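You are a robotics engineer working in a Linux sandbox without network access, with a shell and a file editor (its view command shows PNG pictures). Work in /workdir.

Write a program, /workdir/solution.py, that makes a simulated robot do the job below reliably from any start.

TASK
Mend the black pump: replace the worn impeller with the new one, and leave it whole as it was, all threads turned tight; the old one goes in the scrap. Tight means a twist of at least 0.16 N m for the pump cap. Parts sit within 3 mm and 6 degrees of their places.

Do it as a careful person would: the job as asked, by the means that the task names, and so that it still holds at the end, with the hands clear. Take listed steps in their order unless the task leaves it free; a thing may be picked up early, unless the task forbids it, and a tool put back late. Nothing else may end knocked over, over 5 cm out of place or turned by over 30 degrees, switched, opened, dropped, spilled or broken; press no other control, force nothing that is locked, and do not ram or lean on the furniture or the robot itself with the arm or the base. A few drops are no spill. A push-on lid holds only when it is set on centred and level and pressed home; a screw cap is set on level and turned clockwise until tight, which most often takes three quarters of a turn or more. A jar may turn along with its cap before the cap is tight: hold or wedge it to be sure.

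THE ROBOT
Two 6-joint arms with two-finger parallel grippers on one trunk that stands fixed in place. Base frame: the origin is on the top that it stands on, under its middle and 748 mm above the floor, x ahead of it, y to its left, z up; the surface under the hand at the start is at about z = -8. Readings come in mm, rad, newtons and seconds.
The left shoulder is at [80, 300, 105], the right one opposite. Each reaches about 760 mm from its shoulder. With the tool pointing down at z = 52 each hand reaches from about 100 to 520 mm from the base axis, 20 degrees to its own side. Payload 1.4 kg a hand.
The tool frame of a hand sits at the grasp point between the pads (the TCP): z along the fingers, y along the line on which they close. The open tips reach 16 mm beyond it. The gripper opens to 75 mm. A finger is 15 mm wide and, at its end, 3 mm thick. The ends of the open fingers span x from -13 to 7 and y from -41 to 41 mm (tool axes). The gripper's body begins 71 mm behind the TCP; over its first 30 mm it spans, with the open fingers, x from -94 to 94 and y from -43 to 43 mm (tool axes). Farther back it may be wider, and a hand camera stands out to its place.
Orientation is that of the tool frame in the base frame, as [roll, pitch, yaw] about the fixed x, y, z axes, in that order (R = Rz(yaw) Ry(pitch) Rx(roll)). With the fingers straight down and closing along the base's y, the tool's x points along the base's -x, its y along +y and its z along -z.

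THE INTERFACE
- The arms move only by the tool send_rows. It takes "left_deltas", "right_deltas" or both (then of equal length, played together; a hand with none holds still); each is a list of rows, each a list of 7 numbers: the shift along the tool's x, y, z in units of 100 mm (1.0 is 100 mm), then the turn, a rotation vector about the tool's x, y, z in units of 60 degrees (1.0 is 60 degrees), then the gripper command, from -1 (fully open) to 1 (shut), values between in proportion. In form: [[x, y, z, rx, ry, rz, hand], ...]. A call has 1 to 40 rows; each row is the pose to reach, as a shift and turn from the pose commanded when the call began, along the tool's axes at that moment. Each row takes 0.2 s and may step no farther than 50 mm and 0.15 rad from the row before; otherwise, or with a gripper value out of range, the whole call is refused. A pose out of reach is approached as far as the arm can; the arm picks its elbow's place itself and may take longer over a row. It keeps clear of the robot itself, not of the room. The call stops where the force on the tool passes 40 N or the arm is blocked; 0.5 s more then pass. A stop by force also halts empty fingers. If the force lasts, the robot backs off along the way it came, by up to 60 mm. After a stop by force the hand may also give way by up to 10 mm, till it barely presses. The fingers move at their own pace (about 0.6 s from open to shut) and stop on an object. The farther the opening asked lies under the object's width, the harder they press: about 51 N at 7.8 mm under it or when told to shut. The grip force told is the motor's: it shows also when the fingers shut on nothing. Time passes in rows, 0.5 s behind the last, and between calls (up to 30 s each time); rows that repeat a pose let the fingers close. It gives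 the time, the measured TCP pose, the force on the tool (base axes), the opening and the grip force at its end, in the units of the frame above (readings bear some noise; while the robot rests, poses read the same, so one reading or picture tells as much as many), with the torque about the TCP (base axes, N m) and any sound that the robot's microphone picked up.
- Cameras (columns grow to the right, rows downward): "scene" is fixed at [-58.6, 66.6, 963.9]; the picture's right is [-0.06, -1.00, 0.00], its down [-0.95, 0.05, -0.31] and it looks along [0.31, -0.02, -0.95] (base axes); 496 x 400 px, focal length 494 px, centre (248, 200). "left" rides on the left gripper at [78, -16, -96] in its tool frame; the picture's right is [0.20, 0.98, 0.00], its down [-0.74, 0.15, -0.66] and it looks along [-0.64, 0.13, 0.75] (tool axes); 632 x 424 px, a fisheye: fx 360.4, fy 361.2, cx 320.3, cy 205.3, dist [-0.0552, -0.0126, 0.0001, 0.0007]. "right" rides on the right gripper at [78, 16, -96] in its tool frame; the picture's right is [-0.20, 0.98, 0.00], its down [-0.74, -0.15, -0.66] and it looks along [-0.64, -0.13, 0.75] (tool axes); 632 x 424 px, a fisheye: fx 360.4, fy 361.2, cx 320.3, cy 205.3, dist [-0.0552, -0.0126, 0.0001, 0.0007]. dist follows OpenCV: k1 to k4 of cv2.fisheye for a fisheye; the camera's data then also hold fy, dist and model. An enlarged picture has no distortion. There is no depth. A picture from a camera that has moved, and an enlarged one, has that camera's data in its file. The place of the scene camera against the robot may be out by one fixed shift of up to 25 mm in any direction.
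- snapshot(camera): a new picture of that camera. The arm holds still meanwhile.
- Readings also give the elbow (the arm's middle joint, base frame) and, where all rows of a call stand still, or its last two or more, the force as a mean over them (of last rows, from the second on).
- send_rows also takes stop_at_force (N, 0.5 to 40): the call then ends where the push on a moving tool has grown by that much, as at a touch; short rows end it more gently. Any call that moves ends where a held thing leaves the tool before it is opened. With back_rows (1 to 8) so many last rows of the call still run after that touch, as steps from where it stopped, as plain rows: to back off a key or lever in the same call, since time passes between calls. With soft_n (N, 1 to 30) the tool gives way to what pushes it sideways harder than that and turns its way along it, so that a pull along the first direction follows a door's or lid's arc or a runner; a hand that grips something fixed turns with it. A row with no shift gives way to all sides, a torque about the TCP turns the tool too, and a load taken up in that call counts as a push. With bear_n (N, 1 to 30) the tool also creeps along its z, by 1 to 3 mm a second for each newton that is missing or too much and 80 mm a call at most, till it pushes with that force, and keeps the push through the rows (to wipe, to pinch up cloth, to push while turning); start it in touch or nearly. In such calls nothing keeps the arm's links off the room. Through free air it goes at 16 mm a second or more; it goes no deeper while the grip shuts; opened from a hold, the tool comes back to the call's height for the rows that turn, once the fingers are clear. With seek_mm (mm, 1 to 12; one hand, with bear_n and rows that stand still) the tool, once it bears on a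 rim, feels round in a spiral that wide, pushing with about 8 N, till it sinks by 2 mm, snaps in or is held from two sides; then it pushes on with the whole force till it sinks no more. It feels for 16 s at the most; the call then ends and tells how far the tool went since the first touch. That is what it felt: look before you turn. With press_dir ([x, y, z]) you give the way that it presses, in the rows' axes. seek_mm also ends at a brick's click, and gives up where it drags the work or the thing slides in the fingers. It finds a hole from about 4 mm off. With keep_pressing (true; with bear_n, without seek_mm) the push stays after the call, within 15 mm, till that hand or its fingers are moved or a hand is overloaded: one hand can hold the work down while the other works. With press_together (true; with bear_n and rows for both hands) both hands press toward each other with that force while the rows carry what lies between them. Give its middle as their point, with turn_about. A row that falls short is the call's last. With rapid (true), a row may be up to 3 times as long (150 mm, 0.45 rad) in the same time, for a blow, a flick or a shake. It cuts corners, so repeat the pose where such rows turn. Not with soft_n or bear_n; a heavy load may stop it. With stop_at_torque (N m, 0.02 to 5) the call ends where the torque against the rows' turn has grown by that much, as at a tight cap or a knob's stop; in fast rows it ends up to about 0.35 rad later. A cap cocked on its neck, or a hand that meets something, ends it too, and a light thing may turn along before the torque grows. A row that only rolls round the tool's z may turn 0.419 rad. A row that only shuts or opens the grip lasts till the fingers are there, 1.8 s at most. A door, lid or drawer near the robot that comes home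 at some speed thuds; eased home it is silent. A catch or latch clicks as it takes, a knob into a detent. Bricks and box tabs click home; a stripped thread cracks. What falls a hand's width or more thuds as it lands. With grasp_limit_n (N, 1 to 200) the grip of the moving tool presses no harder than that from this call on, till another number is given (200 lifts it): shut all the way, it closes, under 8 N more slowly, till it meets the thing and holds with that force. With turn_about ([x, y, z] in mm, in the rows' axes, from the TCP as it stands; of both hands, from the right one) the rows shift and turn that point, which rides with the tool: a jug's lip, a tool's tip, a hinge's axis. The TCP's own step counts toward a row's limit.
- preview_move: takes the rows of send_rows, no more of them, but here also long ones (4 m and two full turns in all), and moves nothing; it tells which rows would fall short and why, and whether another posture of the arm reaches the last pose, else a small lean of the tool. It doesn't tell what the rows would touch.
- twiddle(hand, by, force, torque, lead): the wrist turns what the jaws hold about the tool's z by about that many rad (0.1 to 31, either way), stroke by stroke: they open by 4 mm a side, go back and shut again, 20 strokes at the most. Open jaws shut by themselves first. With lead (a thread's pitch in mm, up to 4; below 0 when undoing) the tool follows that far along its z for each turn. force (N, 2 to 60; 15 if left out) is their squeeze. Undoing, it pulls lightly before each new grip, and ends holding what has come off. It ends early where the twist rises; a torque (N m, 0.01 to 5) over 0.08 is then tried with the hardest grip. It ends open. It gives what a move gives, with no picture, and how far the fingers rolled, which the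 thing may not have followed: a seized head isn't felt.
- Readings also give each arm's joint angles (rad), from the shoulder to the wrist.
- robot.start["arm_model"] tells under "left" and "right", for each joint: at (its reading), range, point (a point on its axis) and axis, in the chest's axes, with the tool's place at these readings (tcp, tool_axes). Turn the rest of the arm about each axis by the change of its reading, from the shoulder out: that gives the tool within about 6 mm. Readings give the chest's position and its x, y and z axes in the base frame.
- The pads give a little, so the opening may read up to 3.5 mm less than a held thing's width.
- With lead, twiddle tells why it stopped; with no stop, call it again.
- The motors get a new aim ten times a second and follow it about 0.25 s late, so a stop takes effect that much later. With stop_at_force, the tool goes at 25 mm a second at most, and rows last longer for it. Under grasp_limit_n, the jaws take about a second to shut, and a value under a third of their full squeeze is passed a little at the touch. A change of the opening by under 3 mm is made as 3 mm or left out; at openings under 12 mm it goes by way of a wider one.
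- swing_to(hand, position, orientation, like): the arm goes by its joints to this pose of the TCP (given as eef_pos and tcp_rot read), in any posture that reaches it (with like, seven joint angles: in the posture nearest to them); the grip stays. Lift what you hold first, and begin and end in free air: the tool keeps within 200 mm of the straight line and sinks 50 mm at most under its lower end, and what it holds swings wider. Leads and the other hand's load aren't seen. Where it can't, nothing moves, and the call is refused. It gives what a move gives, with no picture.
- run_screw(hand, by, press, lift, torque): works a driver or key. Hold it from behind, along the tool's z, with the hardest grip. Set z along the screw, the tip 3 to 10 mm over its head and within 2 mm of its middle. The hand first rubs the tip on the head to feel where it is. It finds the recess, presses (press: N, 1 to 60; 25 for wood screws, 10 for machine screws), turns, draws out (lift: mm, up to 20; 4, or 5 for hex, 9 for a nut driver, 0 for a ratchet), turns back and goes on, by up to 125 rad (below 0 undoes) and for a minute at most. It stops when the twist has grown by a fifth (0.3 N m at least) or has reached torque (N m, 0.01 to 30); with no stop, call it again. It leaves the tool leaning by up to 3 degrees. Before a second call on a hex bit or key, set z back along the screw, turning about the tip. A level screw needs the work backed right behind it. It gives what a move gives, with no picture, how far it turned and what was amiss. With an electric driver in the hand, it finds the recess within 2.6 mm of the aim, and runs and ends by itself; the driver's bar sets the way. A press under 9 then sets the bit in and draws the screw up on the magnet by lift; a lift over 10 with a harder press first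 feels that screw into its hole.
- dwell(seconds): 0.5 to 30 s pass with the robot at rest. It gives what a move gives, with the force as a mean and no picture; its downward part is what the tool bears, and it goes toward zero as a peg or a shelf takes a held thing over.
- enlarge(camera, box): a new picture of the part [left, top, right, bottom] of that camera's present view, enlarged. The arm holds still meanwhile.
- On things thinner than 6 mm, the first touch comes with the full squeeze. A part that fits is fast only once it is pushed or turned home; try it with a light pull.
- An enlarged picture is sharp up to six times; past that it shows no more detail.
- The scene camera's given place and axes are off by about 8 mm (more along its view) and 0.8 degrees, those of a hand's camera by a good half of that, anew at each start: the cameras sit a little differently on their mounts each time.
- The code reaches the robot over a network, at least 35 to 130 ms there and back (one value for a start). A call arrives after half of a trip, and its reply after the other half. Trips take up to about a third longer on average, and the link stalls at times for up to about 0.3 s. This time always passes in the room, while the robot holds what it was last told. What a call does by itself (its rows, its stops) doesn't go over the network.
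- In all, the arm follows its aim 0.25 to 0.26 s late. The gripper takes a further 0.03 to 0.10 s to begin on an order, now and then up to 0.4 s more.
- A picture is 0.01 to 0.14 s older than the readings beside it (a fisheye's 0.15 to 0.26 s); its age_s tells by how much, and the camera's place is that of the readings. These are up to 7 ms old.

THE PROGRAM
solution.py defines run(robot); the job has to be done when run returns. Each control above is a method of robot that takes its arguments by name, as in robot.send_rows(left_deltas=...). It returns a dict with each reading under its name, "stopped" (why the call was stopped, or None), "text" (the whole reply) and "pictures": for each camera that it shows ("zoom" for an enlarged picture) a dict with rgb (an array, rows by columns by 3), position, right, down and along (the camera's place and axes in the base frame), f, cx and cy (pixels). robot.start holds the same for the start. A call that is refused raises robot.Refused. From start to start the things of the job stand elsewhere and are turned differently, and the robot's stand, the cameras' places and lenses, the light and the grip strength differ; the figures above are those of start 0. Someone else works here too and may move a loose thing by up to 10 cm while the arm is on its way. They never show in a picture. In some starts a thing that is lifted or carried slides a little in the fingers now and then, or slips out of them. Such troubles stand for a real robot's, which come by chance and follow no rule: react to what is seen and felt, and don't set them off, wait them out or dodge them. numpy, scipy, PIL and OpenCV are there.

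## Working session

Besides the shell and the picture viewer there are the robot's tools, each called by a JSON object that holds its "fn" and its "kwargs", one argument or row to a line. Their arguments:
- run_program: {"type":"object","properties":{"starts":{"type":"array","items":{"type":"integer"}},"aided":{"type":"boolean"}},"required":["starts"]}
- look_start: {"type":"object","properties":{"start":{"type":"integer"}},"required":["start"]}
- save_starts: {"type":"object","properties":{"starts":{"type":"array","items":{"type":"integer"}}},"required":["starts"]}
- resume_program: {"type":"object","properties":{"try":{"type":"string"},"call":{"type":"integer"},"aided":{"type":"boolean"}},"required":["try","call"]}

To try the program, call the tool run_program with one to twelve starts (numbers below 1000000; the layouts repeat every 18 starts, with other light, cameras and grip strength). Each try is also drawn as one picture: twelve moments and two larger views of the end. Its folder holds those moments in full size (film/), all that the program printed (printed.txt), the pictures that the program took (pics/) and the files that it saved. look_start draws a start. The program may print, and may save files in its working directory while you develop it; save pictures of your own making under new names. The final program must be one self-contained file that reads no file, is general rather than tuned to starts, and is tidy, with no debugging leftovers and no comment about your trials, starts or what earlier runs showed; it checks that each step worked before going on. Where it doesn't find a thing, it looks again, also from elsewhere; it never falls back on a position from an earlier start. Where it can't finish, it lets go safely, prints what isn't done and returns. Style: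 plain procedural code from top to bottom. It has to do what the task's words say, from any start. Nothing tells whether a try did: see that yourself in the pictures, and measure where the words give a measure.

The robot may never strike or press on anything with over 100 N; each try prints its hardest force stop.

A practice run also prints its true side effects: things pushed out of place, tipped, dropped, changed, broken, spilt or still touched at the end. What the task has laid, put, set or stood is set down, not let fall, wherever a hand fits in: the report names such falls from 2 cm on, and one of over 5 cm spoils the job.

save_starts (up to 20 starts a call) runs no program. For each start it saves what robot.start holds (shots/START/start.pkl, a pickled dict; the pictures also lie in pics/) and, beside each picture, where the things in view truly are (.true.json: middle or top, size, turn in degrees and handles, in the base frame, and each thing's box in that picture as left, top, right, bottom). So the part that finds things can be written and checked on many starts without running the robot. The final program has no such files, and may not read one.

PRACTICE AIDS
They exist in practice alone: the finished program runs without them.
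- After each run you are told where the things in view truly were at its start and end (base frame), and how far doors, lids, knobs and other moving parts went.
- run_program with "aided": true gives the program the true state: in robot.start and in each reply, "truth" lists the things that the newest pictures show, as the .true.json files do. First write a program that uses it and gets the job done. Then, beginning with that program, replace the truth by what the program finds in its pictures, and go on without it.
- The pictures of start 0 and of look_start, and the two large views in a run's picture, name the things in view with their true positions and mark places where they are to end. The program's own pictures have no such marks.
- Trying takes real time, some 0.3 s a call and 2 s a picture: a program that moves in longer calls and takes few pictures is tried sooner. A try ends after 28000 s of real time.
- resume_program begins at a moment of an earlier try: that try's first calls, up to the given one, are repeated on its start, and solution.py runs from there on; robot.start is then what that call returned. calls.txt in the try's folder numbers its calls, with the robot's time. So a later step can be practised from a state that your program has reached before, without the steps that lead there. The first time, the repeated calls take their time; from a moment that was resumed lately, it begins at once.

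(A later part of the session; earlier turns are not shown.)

View /workdir/pics/m.png

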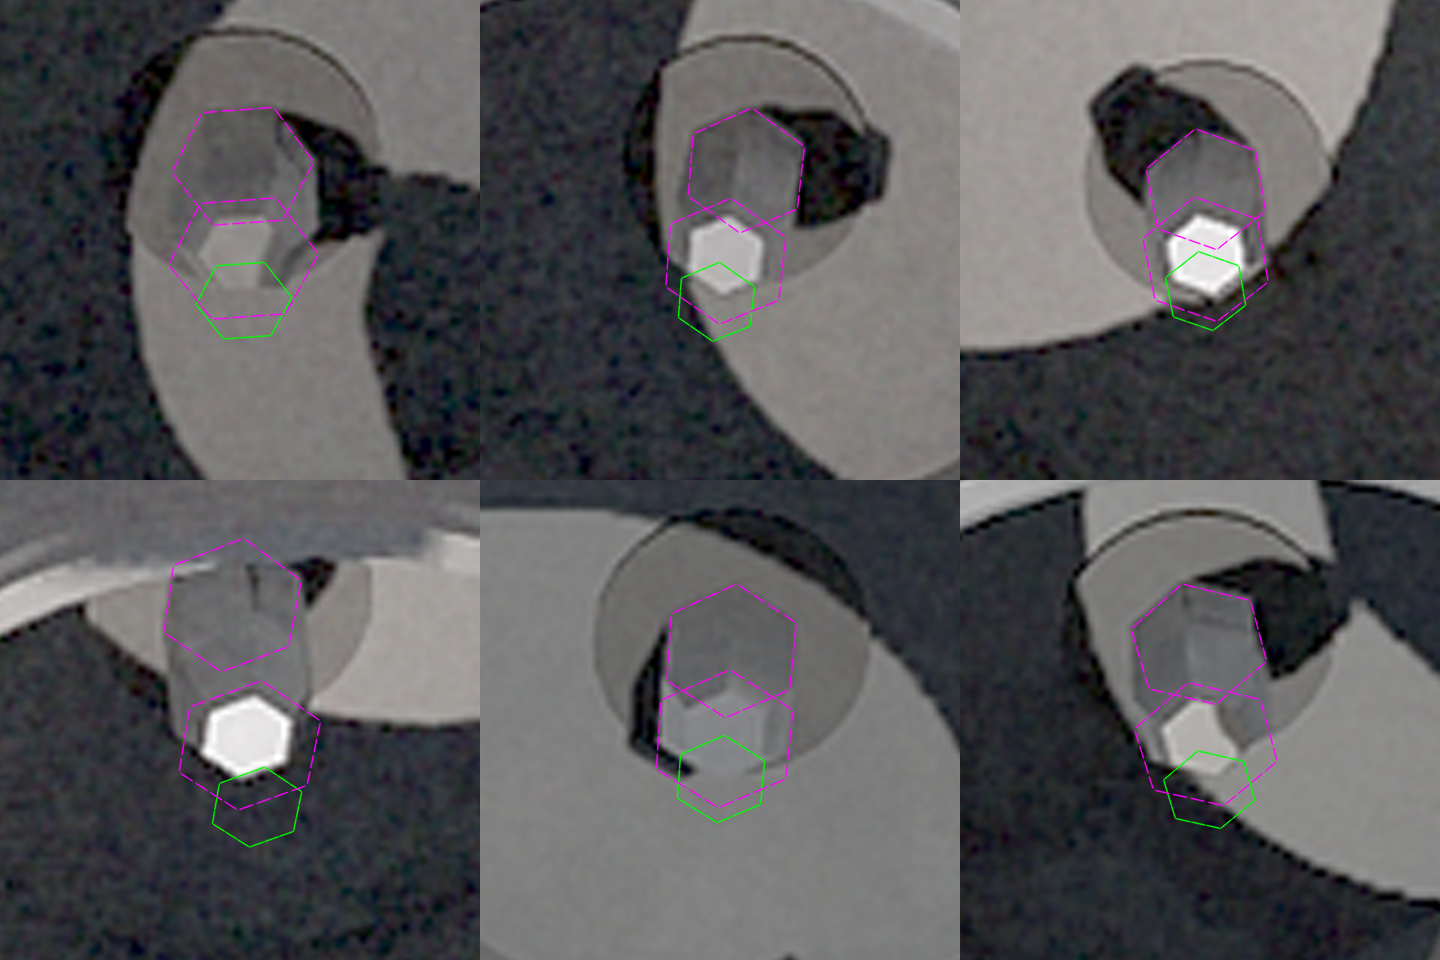

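```bash
cd /workdir && ls -la . src && cat b.sh
```

```text
.:
total 288
drwxr-xr-x  7 agent agent  4096 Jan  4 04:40 .
drwxr-xr-x 22 root  root   4096 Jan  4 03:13 ..
-rw-r--r--  1 agent agent   438 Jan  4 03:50 F.pkl
-rw-r--r--  1 agent agent 31067 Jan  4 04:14 G.pkl
-rw-r--r--  1 agent agent   114 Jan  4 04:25 b.sh
-rw-r--r--  1 agent agent  5946 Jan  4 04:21 devvis.py
-rw-r--r--  1 agent agent   932 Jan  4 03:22 e1.py
-rw-r--r--  1 agent agent   568 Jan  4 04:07 e10.py
-rw-r--r--  1 agent agent   669 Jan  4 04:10 e11.py
-rw-r--r--  1 agent agent   795 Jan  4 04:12 e12.py
-rw-r--r--  1 agent agent  2895 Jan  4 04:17 e13.py
-rw-r--r--  1 agent agent  3168 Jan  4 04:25 e14.py
-rw-r--r--  1 agent agent   671 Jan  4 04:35 e15.py
-rw-r--r--  1 agent agent   929 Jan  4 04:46 e16.py
-rw-r--r--  1 agent agent   871 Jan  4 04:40 e17.py
-rw-r--r--  1 agent agent  1186 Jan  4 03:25 e2.py
-rw-r--r--  1 agent agent  1133 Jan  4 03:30 e3.py
-rw-r--r--  1 agent agent  1518 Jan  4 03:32 e4.py
-rw-r--r--  1 agent agent  1174 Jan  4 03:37 e5.py
-rw-r--r--  1 agent agent  1933 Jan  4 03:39 e6.py
-rw-r--r--  1 agent agent  1135 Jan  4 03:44 e7.py
-rw-r--r--  1 agent agent  1574 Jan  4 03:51 e8.py
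-rw-r--r--  1 agent agent  2282 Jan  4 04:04 e9.py
-rw-r--r--  1 agent agent   671 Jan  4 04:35 ex.py
-rw-r--r--  1 agent agent  1120 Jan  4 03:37 kin.py
-rw-r--r--  1 agent agent   590 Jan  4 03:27 lg.py
-rw-r--r--  1 agent agent  2872 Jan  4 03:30 lib0.py
-rw-r--r--  1 agent agent  3687 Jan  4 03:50 mdl.py
-rw-r--r--  1 agent agent  3048 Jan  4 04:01 mdl2.py
-rw-r--r--  1 agent agent   872 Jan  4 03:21 mont.py
-rw-r--r--  1 agent agent  9468 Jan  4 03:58 pD.pkl
-rw-r--r--  1 agent agent  9474 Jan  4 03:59 pD2.pkl
-rw-r--r--  1 agent agent  9433 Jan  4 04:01 pD3.pkl
drwxr-xr-x  2 agent agent  4096 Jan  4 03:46 pics
-rw-r--r--  1 agent agent  8602 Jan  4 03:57 pp.pkl
-rw-r--r--  1 agent agent   179 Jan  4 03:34 pr.sh
drwxr-xr-x 34 agent agent  4096 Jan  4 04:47 runs
drwxr-xr-x 20 agent agent  4096 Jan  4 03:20 shots
-rw-r--r--  1 agent agent 49449 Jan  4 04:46 solution.py
drwxr-xr-x  2 agent agent  4096 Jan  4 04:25 src
drwxr-xr-x  3 agent agent  4096 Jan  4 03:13 start0
-rw-r--r--  1 agent agent   584 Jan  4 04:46 t.py
-rw-r--r--  1 agent agent  1153 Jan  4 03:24 vis.py

src:
total 76
drwxr-xr-x 2 agent agent 4096 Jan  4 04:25 .
drwxr-xr-x 7 agent agent 4096 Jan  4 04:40 ..
-rw-r--r-- 1 agent agent 1561 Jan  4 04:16 00_head.py
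-rw-r--r-- 1 agent agent 7730 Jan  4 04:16 10_arm.py
-rw-r--r-- 1 agent agent 2758 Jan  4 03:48 20_camera.py
-rw-r--r-- 1 agent agent 5589 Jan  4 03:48 30_shapes.py
-rw-r--r-- 1 agent agent 7194 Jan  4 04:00 40_fit.py
-rw-r--r-- 1 agent agent 2307 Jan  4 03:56 45_fingers.py
-rw-r--r-- 1 agent agent 4986 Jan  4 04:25 50_parts.py
-rw-r--r-- 1 agent agent 4448 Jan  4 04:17 55_routes.py
-rw-r--r-- 1 agent agent 1896 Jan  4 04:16 60_hand.py
-rw-r--r-- 1 agent agent 6179 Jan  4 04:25 70_skills.py
-rw-r--r-- 1 agent agent 3201 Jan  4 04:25 dev.py
cat src/0*.py src/1*.py src/2*.py src/3*.py src/4*.py src/5*.py src/6*.py src/dev.py src/7*.py "$@" > solution.py
```

```bash
cd /workdir && cat src/00_head.py src/10_arm.py
```

```text
"""Replace the worn impeller of the drain pump.

Lengths are in mm, angles in rad. A pose is a pair (position, rotation matrix).
"""
from types import SimpleNamespace

import cv2
import numpy as np
from scipy.optimize import least_squares
from scipy.spatial.transform import Rotation

UP = np.array([0.0, 0.0, 1.0])


class Trouble(Exception):
    """A step could not be done."""


def unit(v):
    return v / (np.linalg.norm(v, axis=-1, keepdims=True) + 1e-12)


def turn(vector):
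    """Rotation matrix of a rotation vector."""
    return cv2.Rodrigues(np.asarray(vector, float))[0]


def turn_vector(matrix):
    return Rotation.from_matrix(matrix).as_rotvec()


def about_z(angle):
    c, s = np.cos(angle), np.sin(angle)
    return np.array([[c, -s, 0], [s, c, 0], [0, 0, 1.0]])


def turn_between(a, b):
    """The shortest rotation that takes direction a to direction b."""
    axis = np.cross(a, b)
    return turn(unit(axis) * np.arctan2(np.linalg.norm(axis), a @ b))


def nearest_rotation(matrix):
    u, _, vt = np.linalg.svd(matrix)
    return u @ vt


def wrap(angle, period=2 * np.pi):
    return (angle + period / 2) % period - period / 2


def heading(rotation):
    """Turn about the vertical of something that stands about upright."""
    level = turn_between(rotation[:, 2], UP) @ rotation
    return np.arctan2(level[1, 0], level[0, 0])


def compose(a, b):
    return a[0] + a[1] @ b[0], a[1] @ b[1]


def inverse(a):
    return -a[1].T @ a[0], a[1].T


def upright(x, y, z, yaw=0.0):
    return np.array([x, y, z], float), about_z(yaw)


# ---------------------------------------------------------------- arms

JOINTS = [0, 1, 3, 4, 5, 6]
POINTING_DOWN = np.diag([-1.0, 1.0, -1.0])
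LIMIT_MARGIN = 0.045
MM_PER_RAD = 45.0


def make_arm(robot, side):
    model = robot.start["arm_model"][side]
    chest = np.array(robot.start["chest position"], float)
    arm = SimpleNamespace(
        robot=robot, side=side, reading=robot.start, opening=75.0,
        zero=np.array(model["at"])[JOINTS], limits=np.array(model["range"])[JOINTS],
        points=np.array(model["point"])[JOINTS] + chest, axes=unit(np.array(model["axis"], float)[JOINTS]),
        tool=(np.array(model["tcp"]) + chest, nearest_rotation(np.array(model["tool_axes"]).T)),
        offsets=np.zeros(6), mount=upright(0, 0, 0), held=None, hold=None)
    arm.base = arm.points[0, :2]
    arm.aim = joints_of(arm)
    return arm


def reading(arm, name):
    return arm.reading[arm.side + "_" + name]


def read_pose(arm):
    return np.array(reading(arm, "eef_pos"), float), Rotation.from_euler("xyz", reading(arm, "tcp_rot")).as_matrix()


def forward(arm, q):
    """Tool pose, Jacobian and joint places at joint angles q."""
    rotation, shift, axes, points = np.eye(3), np.zeros(3), [], []
    for axis, point, change in zip(arm.axes, arm.points, q - arm.zero):
        axes.append(rotation @ axis)
        points.append(rotation @ point + shift)
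        step = turn(axis * change)
        shift, rotation = shift + rotation @ (point - step @ point), rotation @ step
    pose = compose((shift, rotation), arm.tool)
    axes, points = np.array(axes), np.array(points)
    return pose, np.vstack([np.cross(axes, pose[0] - points).T, axes.T]), points


def solve_joints(arm, pose, q):
    """Joint angles for a tool pose, followed from q; None if the arm is too short."""
    q = np.array(q, float)
    for _ in range(40):
        now, jacobian, _ = forward(arm, q)
        error = np.r_[pose[0] - now[0], turn_vector(pose[1] @ now[1].T)]
        if np.abs(error[:3]).max() < 0.01 and np.abs(error[3:]).max() < 1e-4:
            return q
        step = np.linalg.lstsq(jacobian, error, rcond=None)[0]
        q += step * min(1.0, 0.4 / np.abs(step).max())
    return None


def joints_of(arm):
    """The true joint angles, as far as the offsets of their readings are known."""
    q = np.array(reading(arm, "joint angles"))[JOINTS]
    solved = solve_joints(arm, read_pose(arm), q)
    return arm.offsets + (q if solved is None else solved)


def tool_pose(arm):
    return forward(arm, joints_of(arm))[0]


def keep_within_limits(arm, q, margin):
    return np.clip(q, arm.limits[:, 0] + arm.offsets + margin, arm.limits[:, 1] + arm.offsets - margin)


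def bearing(arm, position):
    offset = position[:2] - arm.base
    return np.arctan2(offset[1], offset[0])


def posture_for(arm, pose):
    """Elbow-up joint angles for a pose with the fingers about downward; None if out of reach."""
    direction = bearing(arm, pose[0])
    roll = wrap(heading(pose[1] @ POINTING_DOWN) - direction)
    sign = arm.axes[0, 2]
    q = solve_joints(arm, pose, [sign * direction, 0.5, 1.4, 1.2, np.pi / 2, -sign * roll])
    return q if q is not None and np.all(q == keep_within_limits(arm, q, LIMIT_MARGIN)) else None


def rows_for(arm, aims):
    start = inverse(forward(arm, arm.aim - arm.offsets)[0])
    steps = [compose(start, forward(arm, q - arm.offsets)[0]) for q in aims]
    rows = [[*(shift / 100), *(turn_vector(rotation) / (np.pi / 3)), 1 - 2 * arm.opening / 75] for shift, rotation in steps]
    return {arm.side + "_deltas": rows}


def send(arm, aims, **options):
    """Plays joint aims as rows and keeps track of the aim that is left standing."""
    arm.reading = arm.robot.send_rows(**rows_for(arm, aims), **options)
    cut_short = bool(arm.reading["stopped"]) or "out of reach" in arm.reading["text"]
    arm.aim = joints_of(arm) if cut_short or "bear_n" in options else np.array(aims[-1])
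    return not cut_short


def friction_lag(arm, q):
    """How far each joint trails its aim; the shoulder's friction grows with its load."""
    stretch = np.linalg.norm(forward(arm, q)[2][4, :2] - arm.base)
    return np.array([7.5, 1.5 + 0.052 * stretch, 12.5, 10.0, 10.0, 11.0]) * 1e-3


def follow(arm, path, free=True, **options):
    """Follows a joint path, leading each joint by the lag that its friction causes."""
    before = joints_of(arm)
    lead, last, aims = arm.aim - before, before, [arm.aim]
    for q in path:
        moving, lag = np.abs(q - last) > 1e-3, friction_lag(arm, q)
        lead = np.where(moving, np.sign(q - last) * lag, np.clip(lead, -lag, lag))
        last = np.where(moving, q, last)
        previous, aim = aims[-1], q + lead
        shift, rotation = compose(inverse(forward(arm, previous)[0]), forward(arm, aim)[0])
        parts = int(max(np.linalg.norm(shift) / 42, np.linalg.norm(turn_vector(rotation)) / 0.135)) + 1
        aims += [previous + (aim - previous) * k / parts for k in range(1, parts + 1)]
    for first in range(1, len(aims), 18):
        if not send(arm, aims[first:first + 18], **options):
            return False
    if free:
        after = joints_of(arm)
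        slid = (after - before) * np.sign(lead) > 0.006
        arm.aim = arm.aim - 0.4 * slid * (arm.aim - after - lead)
    return True


def line_path(arm, pose, step=20.0):
    """Joint path of a straight move to a pose nearby; None if it leaves the arm's reach."""
    start, q = tool_pose(arm), joints_of(arm)
    spin = turn_vector(pose[1] @ start[1].T)
    count = int(max(np.linalg.norm(pose[0] - start[0]) / step, np.linalg.norm(spin) / 0.09)) + 1
    path = []
    for part in np.arange(1, count + 1) / count:
        q = solve_joints(arm, (start[0] + part * (pose[0] - start[0]), turn(part * spin) @ start[1]), q)
        if q is None:
            return None
        path.append(keep_within_limits(arm, q, 0.02))
    return path


def move_straight(arm, pose, step=20.0, **options):
    path = line_path(arm, pose, step)
    if path is None:
        raise Trouble(f"the {arm.side} arm cannot reach far enough")
    return follow(arm, path, **options)


def pose_error(arm, pose):
    """What is missing to a pose: three lengths, and three angles weighted as lengths."""
    now = tool_pose(arm)
    return np.r_[pose[0] - now[0], MM_PER_RAD * turn_vector(pose[1] @ now[1].T)]


def best_correction(arm, pose):
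    """Joint changes toward a pose nearby. A joint that moves lands roughly, so few of them are moved."""
    error = pose_error(arm, pose)
    jacobian = forward(arm, joints_of(arm))[1] * np.repeat([1, MM_PER_RAD], 3)[:, None]
    options = []
    for used in grid_of(*[(0, 1)] * 6)[1:]:
        change = np.linalg.lstsq(jacobian * used, error, rcond=None)[0] * used
        options.append((np.sum((jacobian @ change - error) ** 2) + np.sum((0.0012 * jacobian * used) ** 2), change))
    return min(options, key=lambda option: option[0])[1]


def settle(arm, pose, within=1.0, tries=8):
    """Moves to a pose nearby and corrects until the readings agree with it."""
    if np.linalg.norm(pose_error(arm, pose)) > 6:
        move_straight(arm, pose)
    for _ in range(tries):
        if np.linalg.norm(pose_error(arm, pose)) < within:
            break
        before, change = joints_of(arm), best_correction(arm, pose)
        follow(arm, [before + change])
        stuck = (joints_of(arm) - before) * np.sign(change) < 0.4 * np.abs(change)
        arm.aim = arm.aim - 0.002 * stuck * np.sign(change)
    return np.linalg.norm(pose_error(arm, pose))


def set_opening(arm, opening):
    """Opens or shuts the fingers and returns the gap that they come to."""
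    arm.opening = opening
    send(arm, [arm.aim] * 2)
    return reading(arm, "finger_gap")
```

```bash
cd /workdir && cat src/20_camera.py src/30_shapes.py src/40_fit.py
```

```text
# ---------------------------------------------------------------- pictures

def make_view(picture, shift=np.zeros(3)):
    """A picture with its camera's pose and a colour scale on which edges count alike in sun and shade."""
    axes = nearest_rotation(np.array([picture["right"], picture["down"], picture["along"]], float).T)
    rgb = picture["rgb"].astype(np.float32)
    return SimpleNamespace(
        pose=(np.array(picture["position"], float) + shift, axes), rgb=rgb, tone=np.log(rgb + 22),
        focal=np.array([picture["f"], picture.get("fy", picture["f"])]),
        centre=np.array([picture["cx"], picture["cy"]]) - 0.5,
        fisheye=picture["dist"] if picture.get("model") == "fisheye" else None,
        size=np.array(rgb.shape[1::-1]), blocked=np.zeros(rgb.shape[:2], np.uint8), fields={})


def project(view, points):
    """Pixels of points; those behind the camera land far outside the picture."""
    local = (points - view.pose[0]) @ view.pose[1]
    if view.fisheye is None:
        plane = local[..., :2] / np.maximum(local[..., 2:], 1e-2)
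    else:
        radius = np.linalg.norm(local[..., :2], axis=-1, keepdims=True) + 1e-9
        angle = np.minimum(np.arctan2(radius, local[..., 2:]), 1.45)
        plane = local[..., :2] / radius * angle * np.polyval([*view.fisheye[::-1], 1.0], angle ** 2)
    return plane * view.focal + view.centre


def sample(image, pixels):
    """Interpolated values of an image at an array of pixels; zero outside."""
    flat = pixels.reshape(-1, 2).astype(np.float32)
    padded = np.pad(flat, ((0, -len(flat) % 512), (0, 0))).reshape(-1, 512, 2)
    values = cv2.remap(image, padded, None, cv2.INTER_LINEAR)
    return values.reshape(-1, *image.shape[2:])[:len(flat)].reshape(*pixels.shape[:-1], *image.shape[2:])


def in_sight(view, pixels):
    inside = np.all((pixels > 3) & (pixels < view.size - 4), axis=-1)
    return inside & (sample(view.blocked, pixels) == 0)


def pixels_per_mm(view, point):
    return view.focal[0] / np.linalg.norm(point - view.pose[0])


def edge_field(view, blur):
    """Per pixel, the edge direction as (cos, sin) of twice its angle, so that clutter averages to zero."""
    blur = max(0.5, round(blur * 2) / 2)
    if blur not in view.fields:
        smooth = cv2.GaussianBlur(view.tone, (0, 0), 0.7 + 0.15 * blur)
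        gx, gy = cv2.Sobel(smooth, -1, 1, 0) / 8, cv2.Sobel(smooth, -1, 0, 1) / 8
        xx, yy, xy = (gx * gx).mean(2), (gy * gy).mean(2), (gx * gy).mean(2)
        floor = (0.03 / (1 + 0.15 * blur)) ** 2 + 3 * np.median(xx + yy)
        field = np.dstack([xx - yy, 2 * xy]) / (xx + yy + floor)[..., None]
        view.fields[blur] = cv2.GaussianBlur(field, (0, 0), blur) * np.float32(np.hypot(1, blur / 1.6))
    return view.fields[blur]


# ---------------------------------------------------------------- shapes
# A shape holds edge samples, round rods whose outline depends on the viewpoint, and solids that hide them.
# An edge sample is: point, tangent, the normals of its two faces, its rounding, its weight.

def new_shape():
    return SimpleNamespace(edges=np.zeros((0, 14)), rods=[], solids=[])


def add_edges(shape, points, tangents, face_a, face_b, rounding=0.0, weight=1.0):
    ones = np.ones((len(points), 1))
    parts = [points, tangents * ones, face_a * ones, face_b * ones, rounding * ones, weight * ones]
    shape.edges = np.vstack([shape.edges, np.hstack(parts)])


def spaced(a, b, spacing, count=None):
    a, b = np.array(a, float), np.array(b, float)
    count = count or max(2, round(np.linalg.norm(b - a) / spacing))
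    return a + (b - a) * ((np.arange(count) + 0.5) / count)[:, None]


def add_line(shape, a, b, face_a, face_b, spacing=3.0, rounding=0.0, weight=1.0):
    add_edges(shape, spaced(a, b, spacing), unit(np.subtract(b, a)), face_a, face_b, rounding, weight)


def add_ring(shape, radius, level, facing=1, axis=2, centre=(0, 0, 0), weight=1.0, spacing=2.5, hole=False):
    """The circle where a cylinder's wall meets an end face that looks along (1) or against (-1) the axis."""
    count = max(12, round(radius) * round(2 * np.pi / spacing))
    angle = (np.arange(count)[:, None] + 0.5) * 2 * np.pi / count
    u, v, w = np.roll(np.eye(3), 2 - axis, axis=0)
    radial = np.cos(angle) * u + np.sin(angle) * v
    points = np.array(centre) + level * w + radius * radial
    add_edges(shape, points, np.cross(w, radial), facing * w, -radial if hole else radial, 0.0, weight)


def add_cylinder(shape, radius, low, high, axis=2, centre=(0, 0, 0), bore=0.0, weight=1.0):
    along = np.eye(3)[axis]
    shape.rods.append((spaced(centre + low * along, centre + high * along, 2.5), along, radius, weight))
    shape.solids.append(("tube", axis, np.array(centre, float), low + 0.3, high - 0.3, radius - 0.3, bore and bore + 0.3))


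def add_box(shape, low, high, rounding=0.0, weight=1.0, yaw=0.0, spacing=3.0):
    low, high, frame = np.array(low, float), np.array(high, float), about_z(yaw)
    middle, half = (low + high) / 2, (high - low) / 2 - rounding
    for axis in range(3):
        i, j = (axis + 1) % 3, (axis + 2) % 3
        for sign_i, sign_j in ((1, 1), (1, -1), (-1, 1), (-1, -1)):
            a, b = sign_i * frame[:, i], sign_j * frame[:, j]
            point, span = frame @ middle + a * half[i] + b * half[j], frame[:, axis] * half[axis]
            add_line(shape, point - span, point + span, a, b, spacing, rounding, weight)
    shrink = 0.3 + 0.35 * rounding
    shape.solids.append(("box", frame, low + shrink, high - shrink))


def slab_span(start, step, low, high):
    step = np.where(np.abs(step) < 1e-9, 1e-9, step)
    a, b = (low - start) / step, (high - start) / step
    return np.minimum(a, b), np.maximum(a, b)


def circle_span(start, step, radius):
    a, b = (step * step).sum(1) + 1e-9, (start * step).sum(1)
    root = np.sqrt(np.maximum(b * b - a * ((start * start).sum(1) - radius ** 2), 0))
    return (-b - root) / a, (-b + root) / a


def hidden(solids, points, eye):
    """Which points a solid hides from the eye."""
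    result = np.zeros(len(points), bool)
    for kind, *solid in solids:
        if kind == "box":
            frame, low, high = solid
            enter, leave = slab_span(points @ frame, (eye - points) @ frame, low, high)
            result |= np.maximum(enter.max(1), 0) < np.minimum(leave.min(1), 1)
            continue
        axis, centre, low, high, radius, bore = solid
        start, step, across = points - centre, eye - points, [i for i in range(3) if i != axis]
        enter, leave = slab_span(start[:, axis], step[:, axis], low, high)
        outer = circle_span(start[:, across], step[:, across], radius)
        inner = circle_span(start[:, across], step[:, across], bore)
        enter, leave = np.maximum(np.maximum(enter, outer[0]), 0), np.minimum(np.minimum(leave, outer[1]), 1)
        result |= (enter < leave) & ((enter < inner[0]) | (leave > inner[1]))
    return result


def outline(shape, eye):
    """Points, tangents and weights of the edges of a shape that show from an eye given in its own frame."""
    point, tangent, a, b = (shape.edges[:, k:k + 3] for k in (0, 3, 6, 9))
    rounding, weight = shape.edges[:, 12:13], shape.edges[:, 13]
    sight = unit(eye - point)
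    front_a, front_b = (a * sight).sum(1) > 0.03, (b * sight).sum(1) > 0.03
    crease, bisector, grazing = front_a & front_b, unit(a + b), unit(np.cross(tangent, sight))
    grazing *= np.sign((grazing * bisector).sum(1, keepdims=True))
    points = [point + rounding * np.where(crease[:, None], bisector, grazing)]
    tangents = [tangent]
    weights = [weight * (front_a | front_b) * np.where(crease, np.where(rounding[:, 0] > 1, 0.0, 0.7), 1.0)]
    for centres, along, radius, rod_weight in shape.rods:
        offset = (eye - centres[0]) - (eye - centres[0]) @ along * along
        cosine = min(1.0, radius / np.linalg.norm(offset))
        for side in (1, -1):
            points.append(centres + radius * (cosine * unit(offset) + side * np.sqrt(1 - cosine ** 2) * np.cross(along, unit(offset))))
            tangents.append(np.tile(along, (len(centres), 1)))
            weights.append(np.full(len(centres), rod_weight))
    points, tangents, weights = np.vstack(points), np.vstack(tangents), np.concatenate(weights)
    weights = weights * ~hidden(shape.solids, points, eye)
    return points, tangents, weights


# ---------------------------------------------------------------- fitting shapes to pictures

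def seen_edges(view, shape, pose, others=()):
    """Visible edge samples of a shape at a pose, in the base frame; others are (shape, pose) pairs in the way."""
    points, tangents, weights = outline(shape, (view.pose[0] - pose[0]) @ pose[1])
    points, tangents = points @ pose[1].T + pose[0], tangents @ pose[1].T
    keep = (weights > 0) & in_sight(view, project(view, points))
    for other, (origin, axes) in others:
        keep &= ~hidden(other.solids, (points - origin) @ axes, (view.pose[0] - origin) @ axes)
    return points[keep], tangents[keep], weights[keep]


def pixels_and_normals(view, points, tangents):
    pixels = project(view, points)
    along = unit(project(view, points + tangents) - pixels)
    return pixels, along[..., ::-1] * [1, -1]


def edge_agreement(view, points, tangents, blur):
    """How well the picture shows an edge of the right direction at each sample."""
    pixels, normals = pixels_and_normals(view, points, tangents)
    field = sample(edge_field(view, blur), pixels)
    nx, ny = normals[..., 0], normals[..., 1]
    return field[..., 0] * (nx * nx - ny * ny) + field[..., 1] * 2 * nx * ny


def edge_candidates(view, pixels, normals, reach):
    """Offsets and strengths of the steps in colour across each edge sample."""
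    offsets = np.arange(-reach - 2, reach + 3, dtype=float)
    along = normals[:, ::-1] * [1, -1]
    grid = (pixels[:, None, None] + offsets[:, None, None] * normals[:, None, None]
            + np.arange(-3.0, 3.1, 1.5)[:, None] * along[:, None, None])
    profile = sample(view.tone, np.clip(grid, 0, view.size - 1)).mean(2)
    slope = np.sqrt(((profile[:, 2:] - profile[:, :-2]) ** 2).mean(2)) / 2
    left, middle, right = slope[:, :-2], slope[:, 1:-1], slope[:, 2:]
    peak = (middle > left) & (middle >= right)
    exact = offsets[2:-2] + peak * 0.5 * (right - left) / np.maximum(2 * middle - left - right, 1e-6)
    floor = 0.014 + 2 * np.percentile(slope, 30)
    return exact, peak * middle ** 2 / (middle ** 2 + floor ** 2) * (0.6 + 0.4 * np.minimum(middle / 0.15, 1))


def edge_measurements(view, shape, pose, width, others):
    """Edge candidates across each visible edge sample, and how the samples move with the pose."""
    points, tangents, weights = seen_edges(view, shape, pose, others)
    if len(points) < 12:
        return None
    pixels, normals = pixels_and_normals(view, points, tangents)
    offsets, strengths = edge_candidates(view, pixels, normals, int(2.5 * width + 2))
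    slope = np.stack([((project(view, points + 0.1 * e) - pixels) * normals).sum(1) * 10 for e in np.eye(3)], 1)
    return offsets, strengths, weights, np.hstack([slope, np.cross(points - pose[0], slope)])


def fit(sights, pose, reach=4.0, others=(), slack=(10.0, 10.0, 10.0, 0.06, 0.06, 0.3), prior=None):
    """Refines the pose of a thing; returns it with the share of its visible edges that the pictures confirm.

    sights are (view, shape) pairs; reach is how far off (mm) an edge may be at first;
    slack is how far the pose may stray from the prior one.
    """
    prior = prior or pose
    scale = pixels_per_mm(sights[0][0], pose[0])
    finest, share, stiffness = max(0.7, 0.22 * scale), 0.0, 1 / np.array(slack) ** 2
    for width in [*np.geomspace(max(reach * scale / 2, finest), finest, 6), finest]:
        measured = [edge_measurements(view, shape, pose, width, others) for view, shape in sights]
        if None in measured:
            return pose, 0.0
        offsets, strengths, weights, jacobian = (np.concatenate(part) for part in zip(*measured))
        astray = np.r_[pose[0] - prior[0], turn_vector(pose[1] @ prior[1].T)]
        step = np.zeros(6)
        for _ in range(5):
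            likely = strengths * np.exp(-0.5 * ((offsets - (jacobian @ step)[:, None]) / width) ** 2)
            total = likely.sum(1)
            target = (likely * offsets).sum(1) / (total + 1e-9)
            trust = weights * total / (total + 0.15) / (3 * width) ** 2
            step = np.linalg.solve(jacobian.T @ (jacobian * trust[:, None]) + np.diag(stiffness),
                                   jacobian.T @ (trust * target) - stiffness * astray)
        pose = pose[0] + step[:3], turn(step[3:]) @ pose[1]
        near = strengths * np.exp(-0.5 * ((offsets - (jacobian @ step)[:, None]) / (1.5 * finest)) ** 2)
        share = (weights * near.max(1)).sum() / weights.sum()
    return pose, share


def grid_of(*axes):
    return np.stack(np.meshgrid(*axes, indexing="ij"), -1).reshape(-1, len(axes))


def steps(limit, step):
    count = int(np.ceil(limit / step))
    return np.arange(-count, count + 1) * step


def best_places(view, shape, pose, shifts, turns=(0.0,), others=(), blur=1.5, count=3, apart=4.0):
    """The poses among given shifts and turns about its own axis at which a shape best matches the picture."""
    blur *= pixels_per_mm(view, pose[0])
    found = []
    for angle in turns:
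        rotation = pose[1] @ about_z(angle)
        points, tangents, weights = seen_edges(view, shape, (pose[0], rotation), others)
        if len(points) < 12:
            continue
        pick = slice(None, None, len(points) // 160 + 1)
        scores = edge_agreement(view, points[pick] + shifts[:, None], tangents[pick], blur) @ weights[pick]
        scores /= weights[pick].sum()
        found += [(scores[k], angle, shifts[k]) for k in np.argsort(-scores)[:20 * count]]
    kept = []
    for score, angle, shift in sorted(found, key=lambda entry: -entry[0]):
        if len(kept) < count and all(np.linalg.norm(shift - s) + 30 * abs(angle - a) > apart for _, a, s in kept):
            kept.append((score, angle, shift))
    return [((pose[0] + shift, pose[1] @ about_z(angle)), score) for score, angle, shift in kept]


def locate(view, shape, pose, spread, turns=(0.0,), lean=0.05, others=(), yaw_slack=0.2):
    """Searches for a shape within spread (mm, level and upward) of a pose; gives the pose and its share."""
    step = max(1.2, spread[0] / 9)
    shifts = grid_of(steps(spread[0], step), steps(spread[0], step), steps(spread[1], 1.6 * step)) @ pose[1].T
    slack = (spread[0], spread[0], max(spread[1], 0.5), lean, lean, yaw_slack)

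    def refined(start, reach):
        tilt = turn_between(start[1][:, 2], pose[1][:, 2])
        return fit([(view, shape)], start, reach, others, slack, (pose[0], tilt @ start[1]))

    places = best_places(view, shape, pose, shifts, turns, others, 0.6 * step, 4, 2 * step)
    best = max((refined(place, 1.3 * step + 1) for place, _ in places), key=lambda found: found[1], default=(pose, 0.0))
    if lean > 0.02 and best[1] > 0:
        for _ in range(2):
            position, axes = best[0]
            pivot = position + axes[:, 2] * shape.edges[:, 2].min()
            tilts = [turn(0.028 * np.array([np.cos(a), np.sin(a), 0])) for a in np.arange(6) * np.pi / 3]
            rivals = [refined((pivot + tilt @ (position - pivot), tilt @ axes), 1.5) for tilt in tilts]
            rival = max(rivals, key=lambda found: found[1])
            if rival[1] < best[1] + 0.005:
                break
            best = rival
    return best
```

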